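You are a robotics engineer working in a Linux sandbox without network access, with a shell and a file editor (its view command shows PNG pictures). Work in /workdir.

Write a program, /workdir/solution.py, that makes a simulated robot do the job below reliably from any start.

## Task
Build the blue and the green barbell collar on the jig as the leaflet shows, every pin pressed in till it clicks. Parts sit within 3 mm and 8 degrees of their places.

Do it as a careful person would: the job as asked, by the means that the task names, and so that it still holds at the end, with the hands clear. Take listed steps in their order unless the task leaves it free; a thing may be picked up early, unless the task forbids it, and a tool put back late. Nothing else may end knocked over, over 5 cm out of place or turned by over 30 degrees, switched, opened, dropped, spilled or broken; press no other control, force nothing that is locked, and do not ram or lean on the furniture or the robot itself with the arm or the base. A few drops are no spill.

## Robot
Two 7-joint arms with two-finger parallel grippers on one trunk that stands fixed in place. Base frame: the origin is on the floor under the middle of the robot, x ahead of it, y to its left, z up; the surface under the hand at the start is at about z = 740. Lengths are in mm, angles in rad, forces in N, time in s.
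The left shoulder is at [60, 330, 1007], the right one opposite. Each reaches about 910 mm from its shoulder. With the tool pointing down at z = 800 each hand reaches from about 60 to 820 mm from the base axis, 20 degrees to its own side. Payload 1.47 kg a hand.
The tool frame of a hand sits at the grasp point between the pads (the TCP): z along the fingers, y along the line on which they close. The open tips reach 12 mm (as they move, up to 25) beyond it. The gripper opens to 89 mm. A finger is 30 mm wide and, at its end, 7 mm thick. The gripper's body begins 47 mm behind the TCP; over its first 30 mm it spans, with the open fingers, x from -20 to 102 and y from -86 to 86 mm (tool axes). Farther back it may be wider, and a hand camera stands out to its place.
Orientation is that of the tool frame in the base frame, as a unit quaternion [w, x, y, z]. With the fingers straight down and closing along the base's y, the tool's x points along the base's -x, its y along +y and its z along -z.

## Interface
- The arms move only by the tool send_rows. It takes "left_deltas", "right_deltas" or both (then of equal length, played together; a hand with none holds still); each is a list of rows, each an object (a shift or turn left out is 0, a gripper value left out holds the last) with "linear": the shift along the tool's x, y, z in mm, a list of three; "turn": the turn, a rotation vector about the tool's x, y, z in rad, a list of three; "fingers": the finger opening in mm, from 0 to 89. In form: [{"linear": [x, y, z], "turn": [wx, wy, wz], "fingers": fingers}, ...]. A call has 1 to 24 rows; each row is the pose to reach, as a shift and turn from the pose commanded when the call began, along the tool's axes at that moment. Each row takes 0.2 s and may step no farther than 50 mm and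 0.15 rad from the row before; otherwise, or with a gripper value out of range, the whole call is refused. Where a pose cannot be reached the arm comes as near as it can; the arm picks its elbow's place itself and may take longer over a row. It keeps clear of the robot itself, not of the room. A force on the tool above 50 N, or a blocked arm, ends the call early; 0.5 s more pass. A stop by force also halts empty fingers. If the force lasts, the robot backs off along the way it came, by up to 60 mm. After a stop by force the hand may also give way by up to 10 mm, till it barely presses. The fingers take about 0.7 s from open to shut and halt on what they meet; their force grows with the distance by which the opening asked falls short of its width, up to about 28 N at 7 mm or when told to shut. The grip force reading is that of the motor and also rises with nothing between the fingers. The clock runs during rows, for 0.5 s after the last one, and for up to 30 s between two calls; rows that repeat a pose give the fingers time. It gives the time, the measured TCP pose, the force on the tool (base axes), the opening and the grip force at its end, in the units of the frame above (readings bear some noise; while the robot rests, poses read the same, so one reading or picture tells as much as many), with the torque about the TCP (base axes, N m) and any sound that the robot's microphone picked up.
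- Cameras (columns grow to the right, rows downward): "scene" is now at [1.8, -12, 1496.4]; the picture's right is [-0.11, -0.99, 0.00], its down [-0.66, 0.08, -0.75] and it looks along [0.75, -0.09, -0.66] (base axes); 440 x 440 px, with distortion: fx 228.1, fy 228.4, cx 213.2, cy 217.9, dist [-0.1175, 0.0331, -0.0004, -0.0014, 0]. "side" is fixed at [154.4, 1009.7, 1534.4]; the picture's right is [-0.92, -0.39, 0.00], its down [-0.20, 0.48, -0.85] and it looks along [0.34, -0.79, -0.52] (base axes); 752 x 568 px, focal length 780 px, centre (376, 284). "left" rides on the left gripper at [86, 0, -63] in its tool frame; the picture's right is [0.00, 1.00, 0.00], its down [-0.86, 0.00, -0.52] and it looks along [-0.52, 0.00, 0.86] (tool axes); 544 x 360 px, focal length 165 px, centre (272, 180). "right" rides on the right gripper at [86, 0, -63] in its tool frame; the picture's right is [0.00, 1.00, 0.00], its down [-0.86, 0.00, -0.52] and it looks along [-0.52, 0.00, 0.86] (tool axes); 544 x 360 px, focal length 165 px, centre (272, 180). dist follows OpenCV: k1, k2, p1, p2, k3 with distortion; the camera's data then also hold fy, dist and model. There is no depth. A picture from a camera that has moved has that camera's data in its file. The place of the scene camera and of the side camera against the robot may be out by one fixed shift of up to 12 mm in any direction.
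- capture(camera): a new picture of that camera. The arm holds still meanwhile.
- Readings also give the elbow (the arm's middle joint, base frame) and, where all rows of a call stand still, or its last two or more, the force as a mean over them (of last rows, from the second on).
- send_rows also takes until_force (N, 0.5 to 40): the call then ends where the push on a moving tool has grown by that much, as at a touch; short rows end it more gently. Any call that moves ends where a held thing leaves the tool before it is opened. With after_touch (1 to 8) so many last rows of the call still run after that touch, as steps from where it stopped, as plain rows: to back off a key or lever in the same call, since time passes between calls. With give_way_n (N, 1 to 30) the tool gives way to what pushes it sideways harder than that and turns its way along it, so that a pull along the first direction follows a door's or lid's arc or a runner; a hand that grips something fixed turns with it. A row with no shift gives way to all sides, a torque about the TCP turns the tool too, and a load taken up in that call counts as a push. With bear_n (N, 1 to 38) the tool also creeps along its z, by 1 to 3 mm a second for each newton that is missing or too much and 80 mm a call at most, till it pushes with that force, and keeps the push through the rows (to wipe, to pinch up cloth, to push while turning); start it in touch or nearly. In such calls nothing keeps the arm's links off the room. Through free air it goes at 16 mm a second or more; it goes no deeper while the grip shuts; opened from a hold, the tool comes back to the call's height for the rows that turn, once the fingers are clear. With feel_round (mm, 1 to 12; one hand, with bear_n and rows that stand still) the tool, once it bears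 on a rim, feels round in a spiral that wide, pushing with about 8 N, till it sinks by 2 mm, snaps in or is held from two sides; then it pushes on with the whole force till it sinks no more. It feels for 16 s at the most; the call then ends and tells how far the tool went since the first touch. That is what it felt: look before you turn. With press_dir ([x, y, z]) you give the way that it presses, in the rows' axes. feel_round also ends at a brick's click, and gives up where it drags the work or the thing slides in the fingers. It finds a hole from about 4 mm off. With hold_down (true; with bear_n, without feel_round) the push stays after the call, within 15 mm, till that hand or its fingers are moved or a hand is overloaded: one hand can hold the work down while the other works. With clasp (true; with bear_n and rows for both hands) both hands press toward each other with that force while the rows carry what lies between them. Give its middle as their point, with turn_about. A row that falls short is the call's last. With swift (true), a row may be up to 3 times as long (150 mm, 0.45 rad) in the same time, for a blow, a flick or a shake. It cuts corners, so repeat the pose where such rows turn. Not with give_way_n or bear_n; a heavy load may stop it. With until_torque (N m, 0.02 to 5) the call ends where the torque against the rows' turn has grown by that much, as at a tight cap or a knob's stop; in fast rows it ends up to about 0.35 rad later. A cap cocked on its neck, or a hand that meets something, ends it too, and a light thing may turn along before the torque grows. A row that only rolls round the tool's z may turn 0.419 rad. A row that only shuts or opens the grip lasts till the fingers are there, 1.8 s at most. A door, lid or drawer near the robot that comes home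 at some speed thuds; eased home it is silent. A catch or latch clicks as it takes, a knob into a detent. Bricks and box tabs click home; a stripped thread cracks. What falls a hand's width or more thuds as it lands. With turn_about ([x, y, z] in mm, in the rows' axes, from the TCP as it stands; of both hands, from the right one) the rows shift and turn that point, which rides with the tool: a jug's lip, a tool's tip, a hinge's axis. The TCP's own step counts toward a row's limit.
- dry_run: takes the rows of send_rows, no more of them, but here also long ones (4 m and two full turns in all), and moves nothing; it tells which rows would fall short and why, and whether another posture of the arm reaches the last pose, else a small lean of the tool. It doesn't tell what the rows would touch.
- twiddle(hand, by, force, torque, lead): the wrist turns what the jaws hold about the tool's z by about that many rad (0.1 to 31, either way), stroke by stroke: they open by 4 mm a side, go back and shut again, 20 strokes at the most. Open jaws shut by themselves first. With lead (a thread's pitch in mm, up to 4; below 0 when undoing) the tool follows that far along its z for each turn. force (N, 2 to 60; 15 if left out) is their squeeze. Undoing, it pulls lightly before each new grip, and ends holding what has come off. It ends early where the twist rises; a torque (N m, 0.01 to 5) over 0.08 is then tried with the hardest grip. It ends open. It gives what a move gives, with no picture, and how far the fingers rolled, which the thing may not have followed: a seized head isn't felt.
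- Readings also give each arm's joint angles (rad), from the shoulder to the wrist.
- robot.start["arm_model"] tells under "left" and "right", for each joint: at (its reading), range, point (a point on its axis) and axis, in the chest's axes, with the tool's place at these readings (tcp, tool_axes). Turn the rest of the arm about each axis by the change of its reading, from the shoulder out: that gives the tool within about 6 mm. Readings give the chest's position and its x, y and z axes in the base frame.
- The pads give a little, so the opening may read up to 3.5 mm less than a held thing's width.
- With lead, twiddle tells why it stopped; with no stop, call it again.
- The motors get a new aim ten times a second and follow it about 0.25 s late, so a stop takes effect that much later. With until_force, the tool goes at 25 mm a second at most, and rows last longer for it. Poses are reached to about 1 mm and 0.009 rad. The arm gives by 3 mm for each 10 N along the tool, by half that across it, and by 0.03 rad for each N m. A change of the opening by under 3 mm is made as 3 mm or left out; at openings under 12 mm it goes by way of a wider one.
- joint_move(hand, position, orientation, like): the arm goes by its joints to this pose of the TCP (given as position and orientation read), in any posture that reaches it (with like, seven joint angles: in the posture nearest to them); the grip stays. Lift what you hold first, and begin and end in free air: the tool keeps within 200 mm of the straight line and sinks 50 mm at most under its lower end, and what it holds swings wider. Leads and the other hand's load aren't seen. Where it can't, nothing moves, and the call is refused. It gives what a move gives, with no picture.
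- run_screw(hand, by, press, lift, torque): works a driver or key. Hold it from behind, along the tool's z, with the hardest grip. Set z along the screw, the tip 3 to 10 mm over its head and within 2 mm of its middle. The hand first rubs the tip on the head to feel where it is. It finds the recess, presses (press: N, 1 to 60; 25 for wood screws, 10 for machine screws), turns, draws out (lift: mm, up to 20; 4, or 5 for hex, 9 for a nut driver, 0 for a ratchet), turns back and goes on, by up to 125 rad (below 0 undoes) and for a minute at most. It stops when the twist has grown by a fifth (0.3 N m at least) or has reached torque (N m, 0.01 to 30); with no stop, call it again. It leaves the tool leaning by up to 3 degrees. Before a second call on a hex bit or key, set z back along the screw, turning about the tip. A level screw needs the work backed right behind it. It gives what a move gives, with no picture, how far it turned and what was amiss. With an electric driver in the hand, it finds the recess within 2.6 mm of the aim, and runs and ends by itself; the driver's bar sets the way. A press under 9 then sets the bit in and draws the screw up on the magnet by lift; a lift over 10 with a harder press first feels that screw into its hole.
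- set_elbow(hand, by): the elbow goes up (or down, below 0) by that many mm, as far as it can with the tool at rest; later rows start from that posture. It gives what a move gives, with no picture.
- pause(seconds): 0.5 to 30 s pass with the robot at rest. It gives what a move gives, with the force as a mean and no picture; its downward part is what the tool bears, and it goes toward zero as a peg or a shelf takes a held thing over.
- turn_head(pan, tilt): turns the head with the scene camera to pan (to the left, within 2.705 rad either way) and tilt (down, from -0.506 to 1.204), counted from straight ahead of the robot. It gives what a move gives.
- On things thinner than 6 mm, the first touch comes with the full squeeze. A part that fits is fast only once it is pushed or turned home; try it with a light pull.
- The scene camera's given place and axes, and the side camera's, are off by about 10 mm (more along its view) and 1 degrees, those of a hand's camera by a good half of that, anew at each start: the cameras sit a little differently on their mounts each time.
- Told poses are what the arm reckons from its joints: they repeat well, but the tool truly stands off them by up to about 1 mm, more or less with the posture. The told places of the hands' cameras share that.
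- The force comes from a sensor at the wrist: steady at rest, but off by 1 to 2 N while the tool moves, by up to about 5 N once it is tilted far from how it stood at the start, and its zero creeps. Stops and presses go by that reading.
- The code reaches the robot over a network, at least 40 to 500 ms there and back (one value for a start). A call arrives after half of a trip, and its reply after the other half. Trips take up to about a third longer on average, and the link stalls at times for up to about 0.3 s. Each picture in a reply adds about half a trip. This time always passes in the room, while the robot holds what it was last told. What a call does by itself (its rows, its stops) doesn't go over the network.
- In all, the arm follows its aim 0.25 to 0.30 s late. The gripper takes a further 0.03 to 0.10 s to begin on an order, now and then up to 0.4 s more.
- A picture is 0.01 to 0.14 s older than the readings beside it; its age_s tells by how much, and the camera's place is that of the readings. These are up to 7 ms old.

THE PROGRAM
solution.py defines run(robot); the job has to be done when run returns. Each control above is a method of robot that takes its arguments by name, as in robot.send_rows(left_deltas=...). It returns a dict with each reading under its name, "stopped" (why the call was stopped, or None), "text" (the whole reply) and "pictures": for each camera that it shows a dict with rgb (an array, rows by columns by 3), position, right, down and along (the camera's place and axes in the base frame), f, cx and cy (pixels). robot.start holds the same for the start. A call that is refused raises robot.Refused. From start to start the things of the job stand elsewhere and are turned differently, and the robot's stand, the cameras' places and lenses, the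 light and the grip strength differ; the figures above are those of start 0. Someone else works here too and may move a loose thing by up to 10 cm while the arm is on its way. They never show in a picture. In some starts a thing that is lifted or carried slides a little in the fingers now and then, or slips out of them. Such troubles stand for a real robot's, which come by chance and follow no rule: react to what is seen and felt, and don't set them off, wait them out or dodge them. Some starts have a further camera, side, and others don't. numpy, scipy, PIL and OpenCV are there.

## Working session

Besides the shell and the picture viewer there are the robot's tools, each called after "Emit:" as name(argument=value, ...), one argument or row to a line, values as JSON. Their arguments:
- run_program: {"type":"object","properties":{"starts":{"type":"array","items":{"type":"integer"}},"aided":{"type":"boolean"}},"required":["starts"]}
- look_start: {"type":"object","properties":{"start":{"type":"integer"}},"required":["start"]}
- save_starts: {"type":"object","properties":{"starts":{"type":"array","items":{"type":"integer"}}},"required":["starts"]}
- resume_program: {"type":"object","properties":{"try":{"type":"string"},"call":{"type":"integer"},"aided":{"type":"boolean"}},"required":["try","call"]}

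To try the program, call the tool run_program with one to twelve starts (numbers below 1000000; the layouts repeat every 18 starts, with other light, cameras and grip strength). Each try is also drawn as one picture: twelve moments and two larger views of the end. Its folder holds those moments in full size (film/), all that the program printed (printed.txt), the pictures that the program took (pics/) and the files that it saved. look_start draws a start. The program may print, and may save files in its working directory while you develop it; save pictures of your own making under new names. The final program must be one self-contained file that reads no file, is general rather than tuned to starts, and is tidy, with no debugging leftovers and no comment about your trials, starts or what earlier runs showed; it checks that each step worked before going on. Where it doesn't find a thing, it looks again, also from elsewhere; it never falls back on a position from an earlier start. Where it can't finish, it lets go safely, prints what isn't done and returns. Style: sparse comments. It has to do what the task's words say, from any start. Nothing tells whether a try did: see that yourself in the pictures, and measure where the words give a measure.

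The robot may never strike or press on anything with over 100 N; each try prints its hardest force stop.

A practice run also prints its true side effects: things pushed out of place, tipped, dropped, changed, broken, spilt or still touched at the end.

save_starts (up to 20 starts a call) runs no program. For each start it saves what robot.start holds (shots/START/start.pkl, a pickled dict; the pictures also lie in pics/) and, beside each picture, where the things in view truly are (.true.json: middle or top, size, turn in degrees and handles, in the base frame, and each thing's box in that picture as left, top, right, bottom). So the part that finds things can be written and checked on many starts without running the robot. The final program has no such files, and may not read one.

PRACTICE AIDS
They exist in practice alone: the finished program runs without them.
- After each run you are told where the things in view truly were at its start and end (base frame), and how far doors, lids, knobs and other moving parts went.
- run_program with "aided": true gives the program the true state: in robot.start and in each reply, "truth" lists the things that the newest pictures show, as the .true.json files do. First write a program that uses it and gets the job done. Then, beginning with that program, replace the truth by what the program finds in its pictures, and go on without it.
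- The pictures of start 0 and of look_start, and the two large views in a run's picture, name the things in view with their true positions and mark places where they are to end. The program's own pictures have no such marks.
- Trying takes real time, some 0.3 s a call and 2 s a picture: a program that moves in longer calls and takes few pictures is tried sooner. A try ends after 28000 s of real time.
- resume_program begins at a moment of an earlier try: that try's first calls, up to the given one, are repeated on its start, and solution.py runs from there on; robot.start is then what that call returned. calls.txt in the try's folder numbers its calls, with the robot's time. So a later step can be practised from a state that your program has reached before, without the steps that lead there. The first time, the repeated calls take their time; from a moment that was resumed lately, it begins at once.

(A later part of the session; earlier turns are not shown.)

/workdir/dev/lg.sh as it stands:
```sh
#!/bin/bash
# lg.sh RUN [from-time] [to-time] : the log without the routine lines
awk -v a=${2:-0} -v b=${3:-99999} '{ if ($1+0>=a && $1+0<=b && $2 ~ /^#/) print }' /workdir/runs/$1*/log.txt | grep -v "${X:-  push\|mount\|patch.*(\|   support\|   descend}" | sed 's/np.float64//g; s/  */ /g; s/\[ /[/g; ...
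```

```bash
cd /workdir; grep -n "SETBACK\|INJECT\|TASK\|SKIP\|LOST\|SWEEP" runs/026_start33/log.txt | sed 's/np.float64//g' | cut -c1-130 | head -120
```

```text
27: 222 #131 TASK -1 pin of the blue lever real 220 rss 355
29: 243 #144 TASK 0 hinge jaw of the blue collar real 238 rss 355
40: 299 #181 TASK 1 hinge jaw of the green collar real 296 rss 355
49: 359 #217 TASK 2 catch jaw of the blue collar real 351 rss 355
56: 393 #234 SETBACK the fingers did not get the catch jaw
70: 492 #293 TASK 3 catch jaw of the green collar real 471 rss 355
81: 558 #332 TASK 4 lever jaw of the blue collar real 543 rss 355
91: 618 #369 TASK 5 lever jaw of the green collar real 612 rss 355
100: 678 #407 TASK 6 lever of the blue collar real 672 rss 355
109: 732 #443 TASK 7 lever of the green collar real 727 rss 355
129: 937 #572 TASK 8 pin of the blue lever real 903 rss 355
154:1054 #638 TASK 9 pin of the blue catch jaw real 1026 rss 355
162:1103 #668 INJECT pin of the blue catch jaw 0.79 [-104.2  -27.2   94.9]
163:1106 #670 SETBACK injected
164:1106 #671 LOST pin [548.3 100.3 844.5] 0.0 S36
172:1205 #720 SWEEP left 10.45 [  -0.4 -224.     0. ] lean 0.0
202:1349 #802 TASK 10 pin of the blue lever jaw real 1314 rss 355
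211:1405 #838 INJECT pin of the blue lever jaw 0.47 [114.  -59.3  94.4]
212:1409 #840 SETBACK injected
213:1409 #841 LOST pin [ 515.6 -117.6  844.5] 0.0 S51
224:1478 #883 SETBACK stopped in row 2 (right hand): the held thing left the tool; the commanded pose is now the measured one
225:1478 #884 LOST pin [ 497.6 -180.7  850.2] 0.0 S55
257:1602 #962 TASK 11 pin of the green lever real 1572 rss 355
274:1756 #1040 INJECT pin of the green lever 0.36 [-91.5 -78.2 109.9]
275:1759 #1042 SETBACK injected
276:1759 #1043 LOST pin [497.2  87.9 860. ] 0.0 S72
288:1832 #1083 SETBACK the pin is no longer where it was
320:1970 #1161 TASK 12 pin of the green catch jaw real 1924 rss 355
323:2001 #1179 SWEEP left 11.32 [  -0.2 -108.     0. ] lean 0.0
333:2093 #1230 INJECT pin of the green catch jaw 0.62 [ 78.9 -23.8  97.1]
334:2096 #1232 SETBACK injected
335:2096 #1233 LOST pin [550.8 -82.8 846.6] 0.0 S92
343:2166 #1269 SWEEP right 10.52 [ -0.2 -92.    0. ] lean 0.0
373:2302 #1356 TASK 13 pin of the green lever jaw real 2314 rss 355
394:2461 #1439 SETBACK the pin is no longer where it was
401:2490 #1458 SETBACK the pin is no longer where it was
408:2518 #1477 SETBACK the pin is no longer where it was
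420:2626 #1532 SETBACK the pin is no longer where it was
431:2733 #1587 SETBACK the pin is no longer where it was
443:2837 #1642 SETBACK the pin is no longer where it was
456:3035 #1761 SETBACK the pin is no longer where it was
488:3401 #1959 SETBACK the pin is no longer where it was
521:3785 #2168 SETBACK the pin is no longer where it was
593:4546 #2584 TASK 14 pad of the blue hinge jaw real 4594 rss 355
609:4612 #2627 SETBACK the pad is not where it was put
623:4662 #2661 SETBACK the pad is not where it was put
639:4714 #2698 SETBACK the pad is not where it was put
655:4772 #2738 SETBACK the pad is not where it was put
671:4839 #2781 SETBACK the pad is not where it was put
687:4890 #2815 SETBACK the pad is not where it was put
718:4989 #2860 SWEEP left 15.97 [-22.6  85.    0. ] lean 24.0
720:5030 #2871 SETBACK the fingers met something on the way down
742:5100 #2901 SWEEP left 11.35 [ 0.2 92.   0. ] lean 0.0
743:5126 #2909 SETBACK the fingers met something on the way down
754:5147 #2924 SWEEP left 12.1 [ 0.2 92.   0. ] lean 12.0
755:5163 #2929 SETBACK the fingers met something on the way down
766:5188 #2945 SWEEP left 12.68 [ 0.2 92.   0. ] lean 0.0
767:5201 #2950 SETBACK the fingers met something on the way down
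807:5348 #3011 SWEEP left 12.94 [ 0.2 92.   0. ] lean 0.0
808:5373 #3019 SETBACK the fingers met something on the way down
848:5532 #3084 SWEEP right 15.03 [  -0.5 -292.     0. ] lean 12.0
869:5611 #3124 SETBACK the hand met something
886:5647 #3145 SETBACK the fingers met something on the way down
904:5703 #3175 SETBACK the fingers met something on the way down
931:5787 #3223 SETBACK the fingers did not get the pad
951:5846 #3256 SETBACK no grip reaches its part
977:5965 #3309 SETBACK the fingers met something on the way down
1006:6046 #3354 SETBACK the fingers did not get the pad
1024:6109 #3387 SETBACK no grip reaches its part
```

```bash
cd /workdir; W=200 dev/lg.sh 026_start33 2290 2560; echo ......; X="  push\|mount\|patch.*(\|   support\|   descend\|   >\|glints\| pin \[" W=200 dev/lg.sh 026_start33 4500 4700
```

```text
2299 #1354 > heard: snap
2302 #1356 pressed -0.2 1
2302 #1356 TASK 13 pin of the green lever jaw real 2314 rss 355
2314 #1365 pin [445. -151.8 743.8] [(0.03), (0.3), (0.21)] [449.8 -142.4 745.4] S104 1
2314 #1365 pin [445. -151.8 743.8] [(-0.13), (0.73), (0.32)] [444. -144.4 780.6] S105 1
2314 #1365 pin [445. -151.8 743.8] [(0.7), (0.69), (0.73)] [430.6 -152.4 747.3] S106 24
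2340 #1377 pin [505. 58.2 752.2] [(0.28), (-0.11), (-0.66)] [487.3 32.8 745.4] S107 1
2340 #1377 pin [505. 58.2 752.2] [(0.41), (0.46), (0.46)] [500.3 54.1 767.8] S108 32
2366 #1389 pin [605. -125.8 752.2] [(0.21), (0.03), (0.03)] [627. -144.5 745.4] S109 1
2366 #1389 pin [605. -125.8 752.2] [(0.32), (0.04), (0.26)] [610.5 -108.7 753.5] S110 2
2366 #1389 pin [605. -125.8 752.2] [(0.26), (0.57), (-0.19)] [587.2 -124.5 768.4] S111 32
2386 #1399 pin [605. 14.2 752.2] [(0.44), (0.28), (0.33)] [573.8 12.4 753.6] S112 2
2386 #1399 pin [605. 14.2 752.2] [(0.52), (0.59), (-1.43)] [582.9 13.1 770.6] S113 24
2406 #1409 pin [753. -155.8 743.8] [(0.55), (0.57), (0.35)] [775.6 -152. 745.4] S114 1
2406 #1409 pin [753. -155.8 743.8] [(0.3), (0.33), (0.31)] [725.4 -173.3 779.5] S115 32
2425 #1419 pin [721. -159.8 743.8] [(0.07), (0.52), (0.01)] [755.6 -142.8 745.4] S116 1
2425 #1419 pin [721. -159.8 743.8] [(0.65), (0.62), (0.19)] [695.8 -132.9 751.7] S117 32
2452 #1432 pin [524.3 111.2 754.4] [(1.61), (-0.1), (-0.04)] [524.3 111.4 753.6] S118 2
2452 #1434 PLAN pin of the green lever jaw left 8.42 False opening 27.8 lean 9.97 10.0
2461 #1439 relocate pin 0 0 [524.3 111.4 753.6] S119
2461 #1439 worth -0.81
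2461 #1439 patch blue [595.7 77.5 754.8] None
2461 #1439 SETBACK the pin is no longer where it was
2478 #1450 pin [524.3 111.4 753.6] [(1.69), (1.38), (0.01)] [524.2 111.2 753.8] S120 2
2478 #1452 PLAN pin of the green lever jaw left 7.72 False opening 27.8 lean 9.96 10.0
2490 #1458 relocate pin 0 0 [524.2 111.2 753.8] S121
2490 #1458 worth -0.86
2490 #1458 patch blue [595.9 75.9 754.8] None
2490 #1458 SETBACK the pin is no longer where it was
2507 #1469 pin [524.2 111.2 753.8] [(1.61), (1.4), (-0.12)] [524.2 111.3 753.5] S122 2
2507 #1471 PLAN pin of the green lever jaw left 8.42 False opening 23.8 lean 9.98 10.0
2518 #1477 relocate pin 0 0 [524.2 111.3 753.5] S123
2518 #1477 worth -0.86
2518 #1477 patch blue [596. 75.8 754.8] None
2518 #1477 SETBACK the pin is no longer where it was
2542 #1490 glints [(0.39, ([455., -150., 744.])), (0.39, ([313., 350., 744.])), (0.37, ([311., -54., 744.])), (0.36, ([313., -10., 744.])), (0.36, ([483., 64., 744.])), (0.35, ([691., 100., 744.])), (
2560 #1499 pin [509. 64.2 752.2] [(-0.07), (0.25), (-1.03)] [488. 52.4 745.4] S124 1
2560 #1499 pin [509. 64.2 752.2] [(-1.13), (0.08), (-0.31)] [506.5 45. 760.5] S125 32
......
4503 #2555 base [-0.2 0. 0.3] [-0.1 -0.1 -0.6]
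4511 #2560 probe [0. 0.] 15.29 [-0.2 0.6 15.3] [0.5 -3.4 3.5]
4529 #2572 touch [0.6 0.6 13.4]
4546 #2584 pressed -1.21 1
4546 #2584 TASK 14 pad of the blue hinge jaw real 4594 rss 355
4554 #2589 PLAN pad of the blue hinge jaw left 0.0 True opening 24 lean 0.0 0.0
4564 #2594 relocate pad 0.91 142 [386.2 65.4 759.8] S239
4564 #2594 worth -0.05
4564 #2594 patch blue [568.8 -8.8 754.8] None
4564 #2594 worth -0.14
4564 #2594 patch red [514.4 -23.9 754.8] None
4577 #2602 grip pad gap 8.0 width 8 miss [0. 0.4 0.1] [0. -0.4 -1.7]
4579 #2603 deliver left 0.0 True None [604. 66.1 749.8]
4586 #2609 base [-0.5 -0. 0.2] [0.3 0.2 -0.2]
4586 #2609 inspect pad [0.2 -0.2 -0.1] held 0.90 97 1 [0. -0. -0.2] [-0. 0.2 0.1] S240
4595 #2614 probe [0. 0.] 20.1 [-0.6 -0.6 20.1] [-0.4 -0.4 -1.3]
4611 #2626 touch [0.1 -0.3 -5.2]
4612 #2627 pressed -5.24 0
4612 #2627 SETBACK the pad is not where it was put
4615 #2630 PLAN pad of the blue hinge jaw left 0.0 True opening 24 lean 0.0 0.0
4622 #2634 relocate pad 0.78 142 [386.3 111.4 759.8] S241
4622 #2634 worth -0.02
4622 #2634 patch blue [563.4 -9.7 754.8] None
4631 #2639 grip pad gap 8.0 width 8 miss [-0.2 -0.5 -0.3] [-0.4 -0.5 -0.9]
4633 #2640 deliver left 0.0 True None [604. 66.1 749.8]
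4640 #2646 base [-0.7 -0. 0.2] [0.3 0.2 -0.4]
4640 #2646 inspect pad [0.3 -0.4 -0.1] held 0.86 98 1 [0. -0. -0.2] [0.1 0.2 0.1] S242
4649 #2651 probe [0. 0.] 19.46 [-0.3 -0.4 19.5] [-0.3 -0.3 -1.1]
4661 #2660 touch [-0.3 -0.1 -6.3]
4662 #2661 pressed -6.29 0
4662 #2661 SETBACK the pad is not where it was put
4665 #2664 PLAN pad of the blue hinge jaw left 0.0 True opening 24 lean 0.0 0.0
4670 #2668 relocate pad 0.86 142 [386.1 19.2 759.8] S243
4670 #2668 worth -0.18
4670 #2668 patch blue [574.3 -4.3 754.8] None
4670 #2668 worth -0.15
4670 #2668 patch red [507. -32.6 754.8] None
4684 #2676 grip pad gap 8.0 width 8 miss [-0.1 -0. -0.3] [-0.9 -0.1 1.3]
4685 #2677 deliver left 0.0 True None [604. 66.1 749.8]
4692 #2683 base [-0.9 -0.2 0.2] [0.3 0.2 -0.5]
4692 #2683 inspect pad [0. -0.4 -0.2] held 0.84 96 1 [0. 0. -0.1] [-0.1 0.1 0.1] S244
```

View /workdir/runs/026_start33/film.png

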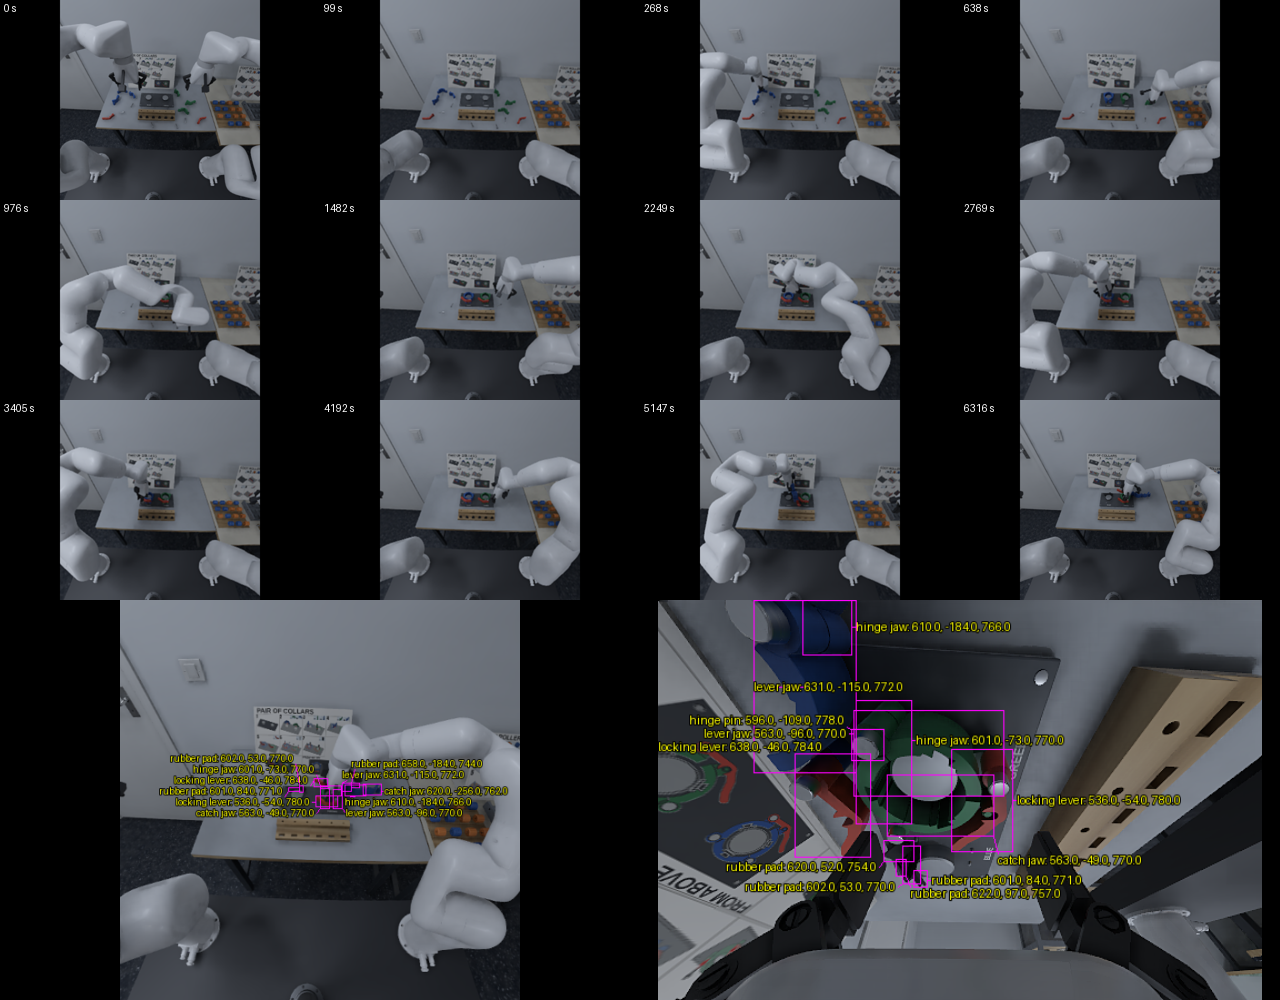

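```bash
cd /workdir; X="  push\|mount\|   support\|   descend\|glints\| pin \[\|worth" W=180 dev/lg.sh 026_start33 930 1620 | grep -v "^.... #[0-9]* probe" | head -90; grep -n "patch blue" runs/026_start33/log.txt | sed -n 1,12p | cut -c1-100
```

```text
 937 #572 TASK 8 pin of the blue lever real 903 rss 355
 970 #589 PLAN pin of the blue lever left 0.85 True opening 27.8 lean 24.0 60.0
 978 #593 relocate pin 0.67 131 [322.5 -155.2 745.4] S31
 993 #602 grip pin gap 11.5 width 11.8 miss [-0.3 0. -1.2] [0.8 0.4 -0.4]
 995 #604 bring in [115.9 -31.1 0.]
1002 #606 deliver left 0.85 True None [529.1 49.5 788.6]
1014 #612 base [-0.3 -0.3 0.1] [0.2 0.7 0.5]
1037 #627 touch [-0.1 0.4 14.4]
1051 #636 > heard: snap
1054 #638 pressed 1.75 1
1054 #638 TASK 9 pin of the blue catch jaw real 1026 rss 355
1070 #649 PLAN pin of the blue catch jaw left 0.85 True opening 27.8 lean 24.0 60.0
1081 #654 relocate pin 0.73 128 [327.8 21.5 745.4] S35
1096 #664 grip pin gap 12.0 width 11.8 miss [0.1 -0. -1.2] [0.7 0.5 -1.4]
1103 #668 INJECT pin of the blue catch jaw 0.79 [-104.2 -27.2 94.9]
1106 #670 SETBACK injected
1205 #720 SWEEP left 10.45 [-0.4 -224. 0.] lean 0.0
1239 #736 swept 224.0 0.4 S43
1274 #756 PLAN pin of the blue catch jaw left 1.06 True opening 27.8 lean 28.0 56.0
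1284 #760 relocate pin 0.75 146 [460.5 -199. 745.4] S46
1294 #766 grip pin gap 11.5 width 11.8 miss [-0.6 -0.3 -1.] [0.6 -0.4 -0.4]
1295 #767 deliver left 0.35 True None [596.2 102.5 789.3]
1305 #773 base [0.2 0.4 0.2] [-0.1 -0. -0.1]
1326 #787 touch [0.3 -0.3 18.3]
1346 #800 > heard: snap
1349 #802 pressed 0.2 1
1349 #802 TASK 10 pin of the blue lever jaw real 1314 rss 355
1370 #816 PLAN pin of the blue lever jaw right 1.35 True opening 27.8 lean 32.0 52.0
1379 #821 relocate pin 0.67 114 [386.5 -224.9 745.4] S50
1396 #832 grip pin gap 12.0 width 11.8 miss [0.1 0.2 -0.4] [0.1 -1.4 3.5]
1397 #834 bring in [50. 0. 0.]
1405 #838 INJECT pin of the blue lever jaw 0.47 [114. -59.3 94.4]
1409 #840 SETBACK injected
1450 #866 PLAN pin of the blue lever jaw right 1.0 True opening 27.8 lean 47.0 37.0
1460 #871 relocate pin 0.62 150 [492.2 -165.3 745.4] S54
1474 #880 grip pin gap 11.5 width 11.8 miss [-0.2 -0.3 -1.7] [-0.3 -1.6 1.1]
1476 #881 deliver right 0.0 True None [596.1 29.8 789.3]
1478 #883 > stopped in row 2 (right hand): the held thing left the tool; the commanded pose is now the measured one
1478 #883 SETBACK stopped in row 2 (right hand): the held thing left the tool; the commanded pose is now the measured one
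1515 #908 PLAN pin of the blue lever jaw right 1.0 True opening 27.8 lean 47.0 37.0
1526 #913 relocate pin 0.5 150 [521.8 -196.6 745.4] S58
1539 #921 grip pin gap 11.5 width 11.8 miss [0.3 1. -1.7] [0. -1.7 1.4]
1540 #922 deliver right 0.0 True None [596.1 29.8 789.3]
1552 #929 base [-0. -0.7 0.1] [0.2 0.1 -0.]
1574 #944 touch [0.1 0.4 21.]
1599 #960 > heard: snap
1602 #962 pressed -0.3 1
1602 #962 TASK 11 pin of the green lever real 1572 rss 355
10: 186 #119 patch blue [621.7 262.1 754.8] None
12: 186 #119 patch blue [536.8 341.8 754.8] ('lever jaw', np.float64(1.0))
14: 186 #119 patch blue [599.2 199.3 754.8] ('catch jaw', np.float64(1.0))
16: 186 #119 patch blue [649.  303.9 754.8] ('hinge jaw', np.float64(1.0))
53: 381 #227 patch blue [594.1  79.6 754.8] None
74: 512 #303 patch blue [582.6  54.7 754.8] None
287:1832 #1083 patch blue [596.   75.7 754.8] None
393:2461 #1439 patch blue [595.7  77.5 754.8] None
400:2490 #1458 patch blue [595.9  75.9 754.8] None
407:2518 #1477 patch blue [596.   75.8 754.8] None
419:2626 #1532 patch blue [596.   75.6 754.8] None
430:2733 #1587 patch blue [595.2  76.8 754.8] None
```

```bash
cd /workdir; cat src/d_arm.py; cat src/e_room.py
```

```text
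# ---------------------------------------------------------------- arms

def stance_of(pose):
    """Splits a tool pose into its place, its lean from straight down and its yaw."""
    lean = swing(-Z, pose[:3, 2])
    upright = turn(-lean) @ pose @ DOWN
    return np.r_[pose[:3, 3], lean[:2], np.arctan2(upright[1, 0], upright[0, 0])]


def pose_of(stance):
    return shift(stance[:3]) @ turn((stance[3], stance[4], 0)) @ turn(stance[5] * Z) @ DOWN


def steps_between(start, end, stride=45, twist=.14):
    """Stances from after the start to the end, no farther apart than a row may step."""
    way = end - start
    count = int(max(norm(way[:3]) / stride, (norm(way[3:5]) + abs(way[5])) / twist)) + 1
    return [start + way * k / count for k in range(1, count + 1)]


def row(start, pose):
    step = inv(start) @ pose
    return {'linear': step[:3, 3].tolist(), 'turn': turn_of(step).tolist()}


class Link:
    """The robot and its latest readings."""

    def __init__(self, robot):
        self.robot, self.readings, self.clicks = robot, robot.start, 0

    def call(self, control, **arguments):
        try:
            self.readings = getattr(self.robot, control)(**arguments)
        except self.robot.Refused as refusal:
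            raise Setback(f'{control} was refused: {refusal}') from None
        self.clicks += any(sound in str(self.readings.get('heard')) for sound in ('snap', 'click'))
        return self.readings


class Arm:
    def __init__(self, link, side):
        self.link, self.side, self.sign = link, side, 1 if side == 'left' else -1
        start = link.robot.start
        self.shoulder = (np.array(start['chest position'])
                         + np.array(start['arm_model'][side]['point'][1]) @ np.array(start['chest axes']))
        self.waiting = flat(300, self.sign * 560, 1020, self.sign * rad(90)) @ DOWN
        self.mount, self.offset, self.bias, self.skews = CAMERA, np.zeros(3), np.zeros(3), []
        self.load, self.held, self.width = None, None, 0

    def read(self, name):
        return np.array(self.link.readings[f'{self.side}_{name}'], float)

    @property
    def gap(self):
        return float(self.read('finger_gap'))

    @property
    def waits(self):
        return norm((self.pose - self.waiting)[:3, 3]) < 40

    @property
    def holds(self):
        return self.load is not None and abs(self.gap - self.width) < 3

    def carried(self):
        """The thing in the fingers, if it is still there."""
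        if not self.holds:
            raise Setback(f'the {self.load.kind} has slipped')
        return self.load

    @property
    def pose(self):
        w, x, y, z = self.read('orientation')
        return frame(Rotation.from_quat((x, y, z, w)).as_matrix(), self.read('position') + self.bias + self.offset)

    def wrist(self, pose):
        """With the elbow up, roughly: where the sixth joint lies, how far the seventh is turned, and how far the wrist
        is from being straight or bent backwards."""
        back = pose[:3, 3] - 247 * pose[:3, 2]
        out = unit((back - self.shoulder) * (1, 1, 0))
        line = back - 70 * out - self.shoulder
        slope = np.arctan2(line[2], line @ out) - np.arccos(np.clip((norm(line) ** 2 + 34600) / (702 * norm(line)), -1, 1))
        forearm, side = out * np.cos(slope + .45) + Z * np.sin(slope + .45), np.array([-out[1], out[0], 0])
        x, y, _ = -forearm @ pose[:3, :3]
        bend = np.hypot(pose[:3, 2] @ side, max(0, pose[:3, 2] @ np.cross(side, forearm)))
        return back + 76 * unit(pose[:3, :2] @ (x, y)), wrap(self.sign * np.arctan2(y, x) - np.pi), bend

    def stretch(self, pose):
        return norm(self.wrist(pose)[0] - self.shoulder)

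    def strain(self, pose):
        """A cost that grows near the ends of the arm's reach and of the wrist's turn."""
        joint, roll, bend = self.wrist(pose)
        stretch = norm(joint - self.shoulder)
        if not 230 < stretch < 643 or abs(roll) > 2.95 or bend < .33:
            return np.inf
        return max(0, stretch - 610) / 25 + max(0, 300 - stretch) / 40 + 2 * max(0, abs(roll) - 2.4) + 8 * max(0, .6 - bend)

    def wound(self, start, roll, pose):
        """The pose as a stance, with the yaw that keeps the wrist within its turn on the way there."""
        end = stance_of(pose)
        end[5] = start[5] + wrap(end[5] - start[5])
        for share in np.linspace(0, 1, 7):
            roll += wrap(self.wrist(pose_of(start + (end - start) * share))[1] - roll)
        end[5] += self.sign * (wrap(roll) - roll)
        return end

    def stances(self, poses):
        """The present stance and those of the poses."""
        chain, roll = [stance_of(self.pose)], self.read('joint angles')[6]
        for pose in poses:
            chain.append(self.wound(chain[-1], roll, pose))
            roll = self.wrist(pose)[1]
        return chain

    def reaches(self, chain):
        """Whether the arm, as it stands, could follow the chain of stances."""
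        legs = [(a, b) for a, b in zip(chain, chain[1:]) if norm(b - a) > 1e-3]
        for twist in (.5, .8, 1.2, 2):
            poses = [pose_of(step) for a, b in legs for step in steps_between(a, b, 900, twist)]
            if len(poses) <= 24:
                break
        rows, last = [row(self.pose, pose) for pose in poses], 0 * X
        for step in rows:
            turns = step['turn'] - np.outer((0, 2 * np.pi), unit(np.array(step['turn'])))
            last = turns[norm(turns - last, axis=1).argmin()]
            step['turn'] = last.tolist()
        try:
            answer = self.link.robot.dry_run(**{f'{self.side}_deltas': rows})
        except self.link.robot.Refused as refusal:
            LOG('dry run refused', refusal)
            return True
        if answer.get(f'{self.side} hand would fall short'): LOG('   dry', len(poses), self.read('joint angles'), answer['text'][:250])
        return not answer.get(f'{self.side} hand would fall short')

    def run(self, chain, fingers=None, rest=0, stride=45, **options):
        """Moves through a chain of stances. Returns whether it ended at the force that the options ask for."""
        poses = [pose_of(step) for a, b in zip(chain, chain[1:]) for step in steps_between(a, b, stride)]
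        poses += poses[-1:] * rest
        aim, grip = pose_of(chain[0]), {} if fingers is None else {'fingers': float(np.clip(fingers, 0, 89))}
        while poses:
            batch, poses = poses[:22], poses[22:]
            rows = {f'{self.side}_deltas': [{**row(aim, pose), **grip} for pose in batch]}
            reply, aim = self.link.call('send_rows', **rows, **options), batch[-1]
            if 'as was asked' in str(reply['stopped']):
                return True
            if reply['stopped']:
                raise Setback(reply['stopped'])
            miss = inv(aim) @ self.pose
            if 'out of reach' in reply['text'] and max(norm(miss[:3, 3]), 60 * norm(turn_of(miss))) > (2 if options else 12):
                raise OutOfReach(f'the {self.side} arm fell short')
        return False

    def move(self, pose, fingers=None, rest=0, stride=45):
        self.run(self.stances([pose]), fingers, rest, stride)

    def settle(self, pose, within=.3):
        """Moves to a pose nearby and corrects what the arm misses it by."""
        for _ in range(4):
            if self.run(self.stances([pose]), rest=1, stride=5, until_force=4):
                raise Setback('the hand met something')
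            miss = inv(pose) @ self.pose
            if norm(miss[:3, 3]) < within and norm(turn_of(miss)) < within / 50:
                return
        if norm(miss[:3, 3]) > 2.5:
            raise OutOfReach(f'the {self.side} arm fell short')

    def feel(self, way, force, stride=5):
        """Shifts the tool till it meets that force. Returns how far it stayed from the end of the way."""
        end = shift(way) @ self.pose
        self.run(self.stances([end]), stride=stride, until_force=force)
        return float((end - self.pose)[:3, 3] @ unit(way))

    def press(self, depth, force):
        """Pushes straight down till it clicks, at most that far and that hard, and backs off. Returns how far it got.

        Under load the arm creeps sideways and would drag the work along, so each short step steers against that."""
        start, zero, clicks = self.pose[:3, 3], self.read('force'), self.link.clicks
        asked = gone = load = np.zeros(3)
        while self.link.clicks == clicks and load[2] < force and -gone[2] < depth and -asked[2] < depth + 1.5 * force:
            step = np.r_[(.15 * load - .6 * gone)[:2].clip(-1.5, 1.5), -2.2]
            self.move(shift(step) @ self.pose, rest=2)
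            asked, gone, load = asked + step, self.pose[:3, 3] - start, self.read('force') - zero
            LOG('  push', gone, load, self.link.clicks - clicks)
        self.move(shift(gone - asked + 2 * Z) @ self.pose, stride=6)
        return -gone[2]

    def grip(self, opening):
        self.link.call('send_rows', **{f'{self.side}_deltas': [{'fingers': float(np.clip(opening, 0, 89))}] * 2})
        return self.gap

    def unfold(self):
        """Goes to the waiting place by the joints, which leaves the elbow up."""
        x, y, z, w = Rotation.from_matrix(self.waiting[:3, :3]).as_quat()
        self.link.call('joint_move', hand=self.side, position=self.waiting[:3, 3].tolist(), orientation=[w, x, y, z],
                       like=[-.15, -.35, 0, 2.3, 0, 1.2, -1.9])

    def look(self):
        view = View(self, self.link.robot.capture(camera=self.side)['pictures'][self.side], self.gap)
        self.skews.append(view.told[:3, 3] - self.read('position'))
        self.trust(view)
        return view

    def trust(self, view):
        """Reckons the tool's place from now on as the view does."""
        self.bias = np.median(self.skews, 0) + view.slip


# ---------------------------------------------------------------- room to move

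RING = np.c_[np.vstack([(0, 0), polar(1, np.arange(0, 360, 45))]), np.zeros(9)]
BLOCKS = np.array([((-38, 38), (-55, 55), (-160, -53)), ((38, 102), (-50, 50), (-95, -47)),
                   ((-90, -38), (-35, 35), (-170, -110)), ((-48, 48), (-48, 48), (-290, -160))])
BODY = np.vstack([lattice(*[np.linspace(a, b, int((b - a) / 14) + 2) for a, b in block]) for block in BLOCKS])
BODY = BODY[np.unique(np.r_[ConvexHull(BODY).vertices, np.nonzero(BODY[:, 2] > -70)[0], np.arange(0, len(BODY), 3)])]
FINGER = lattice(np.linspace(-16, 16, 11), (0, .5, 1), np.r_[0:20:3, 20:76:7])


def finger_thickness(back):
    return np.interp(back, (0, 36, 58, 75), (7, 21.5, 40, 42))


def finger_points(gap):
    wide, share, back = FINGER.T
    points = np.c_[wide, gap / 2 + share * finger_thickness(back), fingertip(gap) - back]
    return np.vstack([points, points * (1, -1, 1)])


def hand_distance(points, gap):
    """Roughly how far points in the tool's frame are from the fingers with this opening, or from near the hand's body."""
    x, y, back = abs(points[..., 0]), abs(points[..., 1]), fingertip(gap) - points[..., 2]
    fingers = np.maximum.reduce([x - 16, y - gap / 2 - finger_thickness(back), -back, back - 76])
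    blocks = [(abs(points - block.mean(1)) - np.ptp(block, axis=1) / 2).max(-1) - 8 for block in BLOCKS]
    return np.minimum.reduce([fingers] + blocks)


class Relief:
    """The heights of the table and of the things on it, on a 1 mm grid."""
    CORNER, SIZE = np.array([100, -850]), np.array([1100, 1700])

    def __init__(self, ground, things):
        heights = ground.copy()
        for thing in things:
            points = moved(thing.pose, np.vstack([thing.solid.skin, thing.solid.points]))
            np.maximum.at(heights, self.cells(points), np.float32(points[:, 2]))
        self.fine = cv2.morphologyEx(heights, cv2.MORPH_CLOSE, np.ones((5, 5), np.uint8))
        self.coarse = cv2.dilate(self.fine, np.ones((17, 17), np.uint8))

    def cells(self, points):
        cells = np.rint(points[..., :2] - self.CORNER).astype(int).clip(0, self.SIZE - 1)
        return cells[..., 0], cells[..., 1]

    def levels(self, spot, half):
        """The heights of the flat places in a square around the spot, the lowest first."""
        heights, areas = np.unique(self.fine[self.cells(square(spot, half, 3))].round(), return_counts=True)
        return heights[areas >= areas.max() / 5]

    def above(self, points, margin=None):
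        """How high the points are above what is under them, or within the margin of that."""
        if margin is None:
            return float((points[:, 2] - self.coarse[self.cells(points)]).min())
        return float((points[:, 2] - self.fine[self.cells(points + margin * RING[:, None])]).min())

    def room(self, pose, gap):
        """How far the fingers keep from things as they come down to the pose; below 0 if the hand does not fit."""
        body, fingers, room = moved(pose, BODY), moved(pose, finger_points(gap)), -1
        for margin in (0, 1, 2, 3, 4.5, 6):
            if self.above(fingers, margin) < 0:
                break
            room = margin
        if room < 0 or self.above(body) > 6:
            return room
        return 0 if self.above(body, 4) > 3 else -1

    def route(self, arm, chain, points, floor):
        """Stances from the first to the last of the chain that keep the points above the floor and clear of things."""
        start, end = chain
        routes = []
        for back in (0, 40, 90, 150, 220):
            drawn = [np.r_[min(stance[0], max(start[0], end[0]) - back), stance[1:]] for stance in chain]
            ends = [start] + drawn * bool(back) + [end]
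            steps = [start] + [step for a, b in zip(ends, ends[1:]) for step in steps_between(a, b, 12)]
            clouds = [moved(pose_of(step), points) for step in steps]
            level = max(step[2] + 10 - min(self.above(cloud), cloud[:, 2].min() - floor) for step, cloud in zip(steps, clouds))
            raised = [np.r_[step[:2], max(step[2], level), step[3:]] for step in ends]
            path = [step for a, b in zip(raised, raised[1:]) for step in steps_between(a, b)]
            stiff = sum(arm.stretch(pose_of(step)) > 646 or arm.stretch(pose_of(step)) < 200 for step in path)
            routes.append((level + .3 * back + 40 * stiff, back, raised))
            if level < min(start[2], end[2]) + 10 and not stiff:
                break
        return [start] + min(routes)[2] + [end]


def gaze(target, distance, yaw, pitch):
    """A tool pose whose camera has the target in clear view, ahead of the fingers."""
    slant = np.interp(distance, (110, 170), (.08, .35))
    sight = CAMERA[:3, 3] + distance * np.array([-np.sin(slant), 0, np.cos(slant)])
    return shift(target) @ turn(yaw * Z) @ DOWN @ turn(pitch * Y) @ shift(-sight)
```

```bash
cd /workdir; X="  push\|mount\|   support\|glints\| pin \[\|worth" W=200 dev/lg.sh 026_start33 2520 4550 | head -70; cat runs/026_start33/printed.txt | tail -20 | cut -c1-300
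```

```text
2614 #1526 PLAN pin of the green lever jaw left 8.42 False opening 23.8 lean 9.97 10.0
2626 #1532 relocate pin 0 0 [524.3 111.3 753.6] S129
2626 #1532 patch blue [596. 75.6 754.8] None
2626 #1532 SETBACK the pin is no longer where it was
2722 #1581 PLAN pin of the green lever jaw left 7.72 False opening 27.8 lean 9.87 10.0
2733 #1587 relocate pin 0 0 [524.2 111.2 753.8] S134
2733 #1587 patch blue [595.2 76.8 754.8] None
2733 #1587 SETBACK the pin is no longer where it was
2826 #1636 PLAN pin of the green lever jaw left 8.42 False opening 27.8 lean 9.89 10.0
2837 #1642 relocate pin 0 0 [524.1 111.3 753.6] S140
2837 #1642 patch blue [595.6 77. 754.8] None
2837 #1642 SETBACK the pin is no longer where it was
3024 #1755 PLAN pin of the green lever jaw left 8.42 False opening 27.8 lean 9.95 10.0
3035 #1761 relocate pin 0 0 [524.4 111.1 753.5] S146
3035 #1761 patch blue [595.6 76.6 754.8] None
3035 #1761 SETBACK the pin is no longer where it was
3391 #1953 PLAN pin of the green lever jaw left 8.42 False opening 23.8 lean 9.96 10.0
3401 #1959 relocate pin 0 0 [524.3 111.2 753.4] S171
3401 #1959 patch blue [595.7 76.5 754.8] None
3401 #1959 SETBACK the pin is no longer where it was
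3774 #2162 PLAN pin of the green lever jaw left 8.42 False opening 23.8 lean 9.93 10.0
3785 #2168 relocate pin 0 0 [524.3 111.1 753.5] S197
3785 #2168 patch blue [595.1 76.5 754.8] None
3785 #2168 SETBACK the pin is no longer where it was
4403 #2499 PLAN pin of the green lever jaw right 9.46 False opening 23.8 lean 10.0 10.0
4412 #2504 relocate pin 0.74 124 [524.9 110.9 753.4] S233
4421 #2509 descend [0.1 0. 0.9]
4423 #2511 grip pin gap 11.5 width 11.8 miss [0.3 -0.1 1.8] [-0.3 -3. 0.1]
4425 #2512 deliver right 6.62 False None [532.5 -227.5 745.8]
4440 #2519 put down [1.8 -0.4 -0.6] [1. 0. 0.1] S234
4463 #2534 PLAN pin of the green lever jaw right 0.85 True opening 27.8 lean 24.0 60.0
4475 #2539 relocate pin 0.77 130 [536. -225.8 745.4] S237
4475 #2539 patch red [469.2 97.3 754.8] None
4486 #2546 descend [0.4 0.3 -1.4]
4489 #2548 grip pin gap 11.5 width 11.8 miss [0.1 0.2 -0.1] [-0.3 -2.7 0.2]
4490 #2549 deliver right 0.35 True None [595.8 -110.2 789.3]
4503 #2555 base [-0.2 0. 0.3] [-0.1 -0.1 -0.6]
4511 #2560 probe [0. 0.] 15.29 [-0.2 0.6 15.3] [0.5 -3.4 3.5]
4529 #2572 touch [0.6 0.6 13.4]
4544 #2582 > heard: snap
4546 #2584 pressed -1.21 1
4546 #2584 TASK 14 pad of the blue hinge jaw real 4594 rss 355
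FAILED
```

```bash
cd /workdir; for s in 26 25 35 14 29; do echo "== $s"; grep "SETBACK\|INJECT\|SKIP\|SWEEP\|PRINT\|close lever\|Error" runs/026_start$s/log.txt | grep -v "SETBACK injected" | sed 's/np.float64//g; s/  */ /g' | cut -c1-110 | awk '{k=$3 $4 $5 $6 $7 $8; if (k==p) {n++} else {if (n) print "   (+" n " same)"; n=0; print}; p=k}' | head -50; done
```

```text
== 26
 292 #167 INJECT pin of the blue lever 0.89 [230.6 15.3 71.4]
 493 #282 SETBACK it does not go down into its place
 620 #362 SETBACK it met something on the way down
1070 #634 SWEEP right 10.52 [ -0.6 -240. 0. ] lean 0.0
1323 #783 INJECT pin of the blue catch jaw 0.88 [-128.9 19.9 100.8]
1381 #819 SWEEP left 9.82 [ 0.2 96. 0. ] lean 0.0
1631 #965 INJECT pin of the blue lever jaw 0.3 [-107.6 -187.1 78.5]
2233 #1304 INJECT pin of the green lever 0.42 [-144.5 17.9 84.9]
3285 #1883 SKIP pin of the green catch jaw no part for it is in sight and in reach
4132 #2347 SKIP pin of the green lever jaw no part for it is in sight and in reach
4457 #2555 INJECT pad of the green catch jaw 0.42 [ 32.9 -113. 107.6]
4511 #2587 SWEEP right 12.05 [ -0.5 -188. 0. ] lean 0.0
4685 #2688 INJECT pad of the green lever jaw 0.32 [ 109.4 -131.9 118.3]
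4734 #2718 SWEEP right 10.41 [ -0.2 -96. 0. ] lean 0.0
4998 #2875 SETBACK the pad is not where it was put
ValueError: operands could not be broadcast together with shapes (0,77379) (0,3) 
6036 #3252 PRINT FAILED ValueError('operands could not be broadcast together with shapes (0,77379) (0,3) ')
== 25
 262 #174 INJECT pin of the blue lever 0.86 [-258. -99.2 71.8]
 842 #602 SWEEP right 11.59 [-72.9 -41.7 0. ] lean 12.0
 990 #715 INJECT pin of the blue catch jaw 0.73 [-101.8 -48.8 94.1]
1056 #757 SWEEP left 11.49 [ 0.5 124. 0. ] lean 0.0
1274 #917 INJECT pin of the blue lever jaw 0.78 [ 43.7 -10.5 92.9]
1312 #945 SWEEP right 12.52 [-131.5 -34.7 0. ] lean 0.0
1574 #1128 INJECT pin of the green lever 0.88 [ 50.3 -74.1 98.2]
1720 #1235 SWEEP right 10.66 [ -0.5 -132. 0. ] lean 0.0
1749 #1254 SWEEP left 12.69 [ 0.9 240. 0. ] lean 0.0
1822 #1300 SWEEP left 11.03 [ 1.1 288. 0. ] lean 0.0
1830 #1305 SETBACK the fingers met something on the way down
2121 #1491 SWEEP left 10.92 [ 1.1 292. 0. ] lean 0.0
2132 #1497 SETBACK the fingers met something on the way down
2165 #1520 SWEEP right 11.57 [ -0.4 -104. 0. ] lean 0.0
2226 #1564 SETBACK the fingers met something on the way down
   (+3 same)
2973 #2111 INJECT pad of the green lever jaw 0.19 [ 113.3 -156. 116. ]
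3143 #2234 PRINT Stopped: not every part is seen in its place. Not done: lever of the green collar.
== 35
 316 #200 INJECT hinge jaw of the blue collar 0.55 [-168.4 88.1 110.7]
 484 #307 INJECT hinge jaw of the green collar 0.03 [265.3 8. 94. ]
 650 #406 SETBACK the catch jaw is no longer where it was
 698 #437 INJECT catch jaw of the blue collar 0.68 [-134.5 5.1 104.2]
 942 #587 INJECT catch jaw of the green collar 0.41 [125.4 -83.4 106.9]
1148 #698 SETBACK it does not sit right
1470 #897 INJECT lever jaw of the green collar 0.02 [288.4 132.1 105.4]
1670 #1022 INJECT lever of the blue collar 0.31 [-220.1 -20.9 83. ]
2282 #1448 SWEEP right 10.54 [ 0.4 96. 0. ] lean 0.0
2358 #1491 SETBACK the fingers met something on the way down
2394 #1512 SETBACK stopped in row 2 (left hand): the held thing left the tool; the commanded pose is now the m
2725 #1721 INJECT pin of the green catch jaw 0.58 [113.8 -37.9 104.9]
2925 #1845 SETBACK stopped in row 2 (right hand): the held thing left the tool; the commanded pose is now the 
3791 #2436 INJECT pad of the green catch jaw 0.07 [ 26.2 -176.5 108.9]
4071 #2589 close lever [ 6. -4.2 -0. ] 4.59
4095 #2607 close lever [ 8.8 -4.4 -0. ] 3.12
4118 #2624 close lever [ 8.7 -3.9 -0. ] 7.58
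4140 #2641 close lever [11.5 -3.8 -0. ] 7.51
4152 #2651 PRINT Stopped: not every part is seen in its place. Not done: lever of the green collar.
== 14
 425 #292 SETBACK the fingers did not get the lever jaw
 816 #571 INJECT pin of the blue lever 0.08 [251.8 35. 74.7]
 944 #661 SWEEP right 16.57 [-100. 0.4 0. ] lean 0.0
1032 #721 INJECT pin of the blue catch jaw 0.15 [126.7 -33.4 96.7]
1295 #883 SWEEP left 10.52 [ 0.7 196. 0. ] lean 0.0
1590 #1085 SWEEP left 11.92 [135.4 35.7 0. ] lean 0.0
1633 #1115 SWEEP left 10.37 [123.8 32.7 0. ] lean 0.0
1697 #1163 INJECT pin of the green catch jaw 0.45 [-212.1 -94.9 71.8]
1752 #1199 SWEEP left 9.94 [ 0.2 52. 0. ] lean 0.0
2653 #1767 SKIP pin of the green lever jaw no part for it is in sight and in reach
2814 #1895 SETBACK it does not find its way in
3029 #2061 INJECT pad of the green lever jaw 0.66 [102.3 -74.9 118. ]
3189 #2175 close lever [ 7.4 -3.4 -0. ] 1.43
== 29
 964 #645 INJECT pin of the blue catch jaw 0.2 [-259.2 15.6 97.5]
1221 #825 INJECT pin of the green lever 0.27 [ 2.9 -183.1 94.5]
1304 #874 SWEEP left 10.54 [ 0.6 220. 0. ] lean 0.0
2234 #1449 SKIP pin of the green lever jaw no part for it is in sight and in reach
2261 #1468 INJECT pad of the blue hinge jaw 0.51 [-68. -75.7 116.1]
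2431 #1539 SWEEP left 10.1 [ 0.3 132. 0. ] lean 0.0
2766 #1764 INJECT pad of the blue lever jaw 0.49 [ -31.8 -104.5 117.1]
3002 #1895 INJECT pad of the green hinge jaw 0.32 [ 70.6 -118. 116.7]
3062 #1930 SETBACK the fingers have no room
3226 #2035 INJECT pad of the green catch jaw 0.51 [ 33.7 -98.5 107.6]
3272 #2065 SWEEP left 9.72 [ -0.3 -128. 0. ] lean 0.0
```

```bash
cd /workdir; X="  push\|mount\|   support\|glints\| pin \[\|worth" W=200 dev/lg.sh 026_start35 4000 4200 | grep -v "collar.*jaw" | head -40; grep "base\|placed" runs/026_start35/log.txt | sed 's/np.float64//g; s/  */ /g' | cut -c1-120 | tail -22
```

```text
4007 #2544 base [0.8 0.6 1.5] [-0.3 0. -0.5]
4007 #2544 inspect pad [-0.2 1.1 0.5] held 0.62 106 1 [0.3 0.1 0.5] [-0.2 -0. 0.3] S211
4015 #2549 probe [0. 0.] 20.79 [-0. -0.4 20.8] [-2. 1.4 2.1]
4027 #2558 touch [1.1 -0.1 -2.7]
4028 #2559 pressed -2.7 0
4031 #2563 pad shows 0.14 357 S212
4043 #2571 collar lever of the blue collar 0.77 1.29 [-0.3 -0.6 0.5] [-1.6 0.1 0.5]
4043 #2571 S213
4061 #2582 collar lever of the green collar 0.77 2.84 [-0.8 0.6 0.8] [-0.7 0.7 1.7]
4061 #2582 S214
4071 #2589 close lever [6. -4.2 -0.] 4.59
4084 #2599 collar lever of the green collar 0.79 5.95 [-2.3 0.4 0.9] [-0.7 0.7 3.8]
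4084 #2599 S215
4095 #2607 close lever [8.8 -4.4 -0.] 3.12
4108 #2617 collar lever of the green collar 0.83 5.39 [-2.3 0.3 0.6] [-0.7 0.9 3.3]
4108 #2617 S216
4118 #2624 close lever [8.7 -3.9 -0.] 7.58
4130 #2634 collar lever of the green collar 0.81 7.91 [-3.1 0.6 0.7] [-0.7 0.8 5.3]
4130 #2634 S217
4140 #2641 close lever [11.5 -3.8 -0.] 7.51
4152 #2651 collar lever of the green collar 0.82 7.3 [-2.9 0.3 0.5] [-0.7 0.9 4.9]
4152 #2651 S218
4152 #2651 Traceback (most recent call last):
4152 #2651 PRINT Stopped: not every part is seen in its place. Not done: lever of the green collar.
4159 #2654 END real 4733.45 rss 363
 461 #289 placed 0.82 357 1.02 [ 0.4 -0.1 0.3] [ 0.4 -0.6 0.1] S13
 638 #399 placed 0.76 361 0.89 [ 0.3 -0.4 0.3] [ 0.5 0.3 -0.2] S23
 916 #567 placed 0.72 366 0.72 [0.2 0.2 0. ] [ 0.4 0.2 -0.5] S36
1148 #698 placed 0.42 365 1.36 [ 0.5 0. -0.6] [0.5 0.6 0.8] S48
1391 #840 placed 0.76 328 0.62 [-0.2 0.3 0.1] [0.2 0.2 0.2] S59
1437 #874 placed 0.76 323 1.85 [-0.5 -0.1 0.6] [ 0.2 0.2 -1.6] S62
1643 #1004 placed 0.78 331 1.24 [0.7 0.1 0.3] [-0. -0.3 0.8] S72
1846 #1133 placed 0.68 326 1.08 [-0.5 -0.5 0.6] [-0.6 0.3 0.2] S82
1896 #1169 placed 0.73 322 1.43 [-0.2 -0.3 1.1] [-0.2 0.4 -0.3] S85
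2061 #1290 base [-0.5 -0.5 0.4] [0.1 1.3 0.4]
2206 #1392 base [0.2 0.2 0.5] [-0.2 -0.4 -0.5]
2515 #1582 base [-0.2 -0.1 1.3] [ 0.3 0. -1.1]
2620 #1649 base [-0.6 -0.8 0.8] [0.6 0.6 0.2]
2996 #1890 base [0.2 0.3 1.2] [-0.7 -0.1 1. ]
3471 #2199 base [0.4 0.7 1.5] [-0.2 -0. -0.1]
3538 #2251 base [0.1 0.1 0.4] [0.5 0.2 0.2]
3626 #2315 base [0.2 0. 0.7] [-0.2 -0.4 0. ]
3691 #2359 base [ 0.4 -0.1 1.2] [ 0.2 0.1 -1. ]
3751 #2402 base [0.2 0.8 0.5] [0.1 0.1 0.2]
3943 #2502 base [-0.4 0.2 1.3] [-0.7 -0.1 0.3]
4007 #2544 base [0.8 0.6 1.5] [-0.3 0. -0.5]
```

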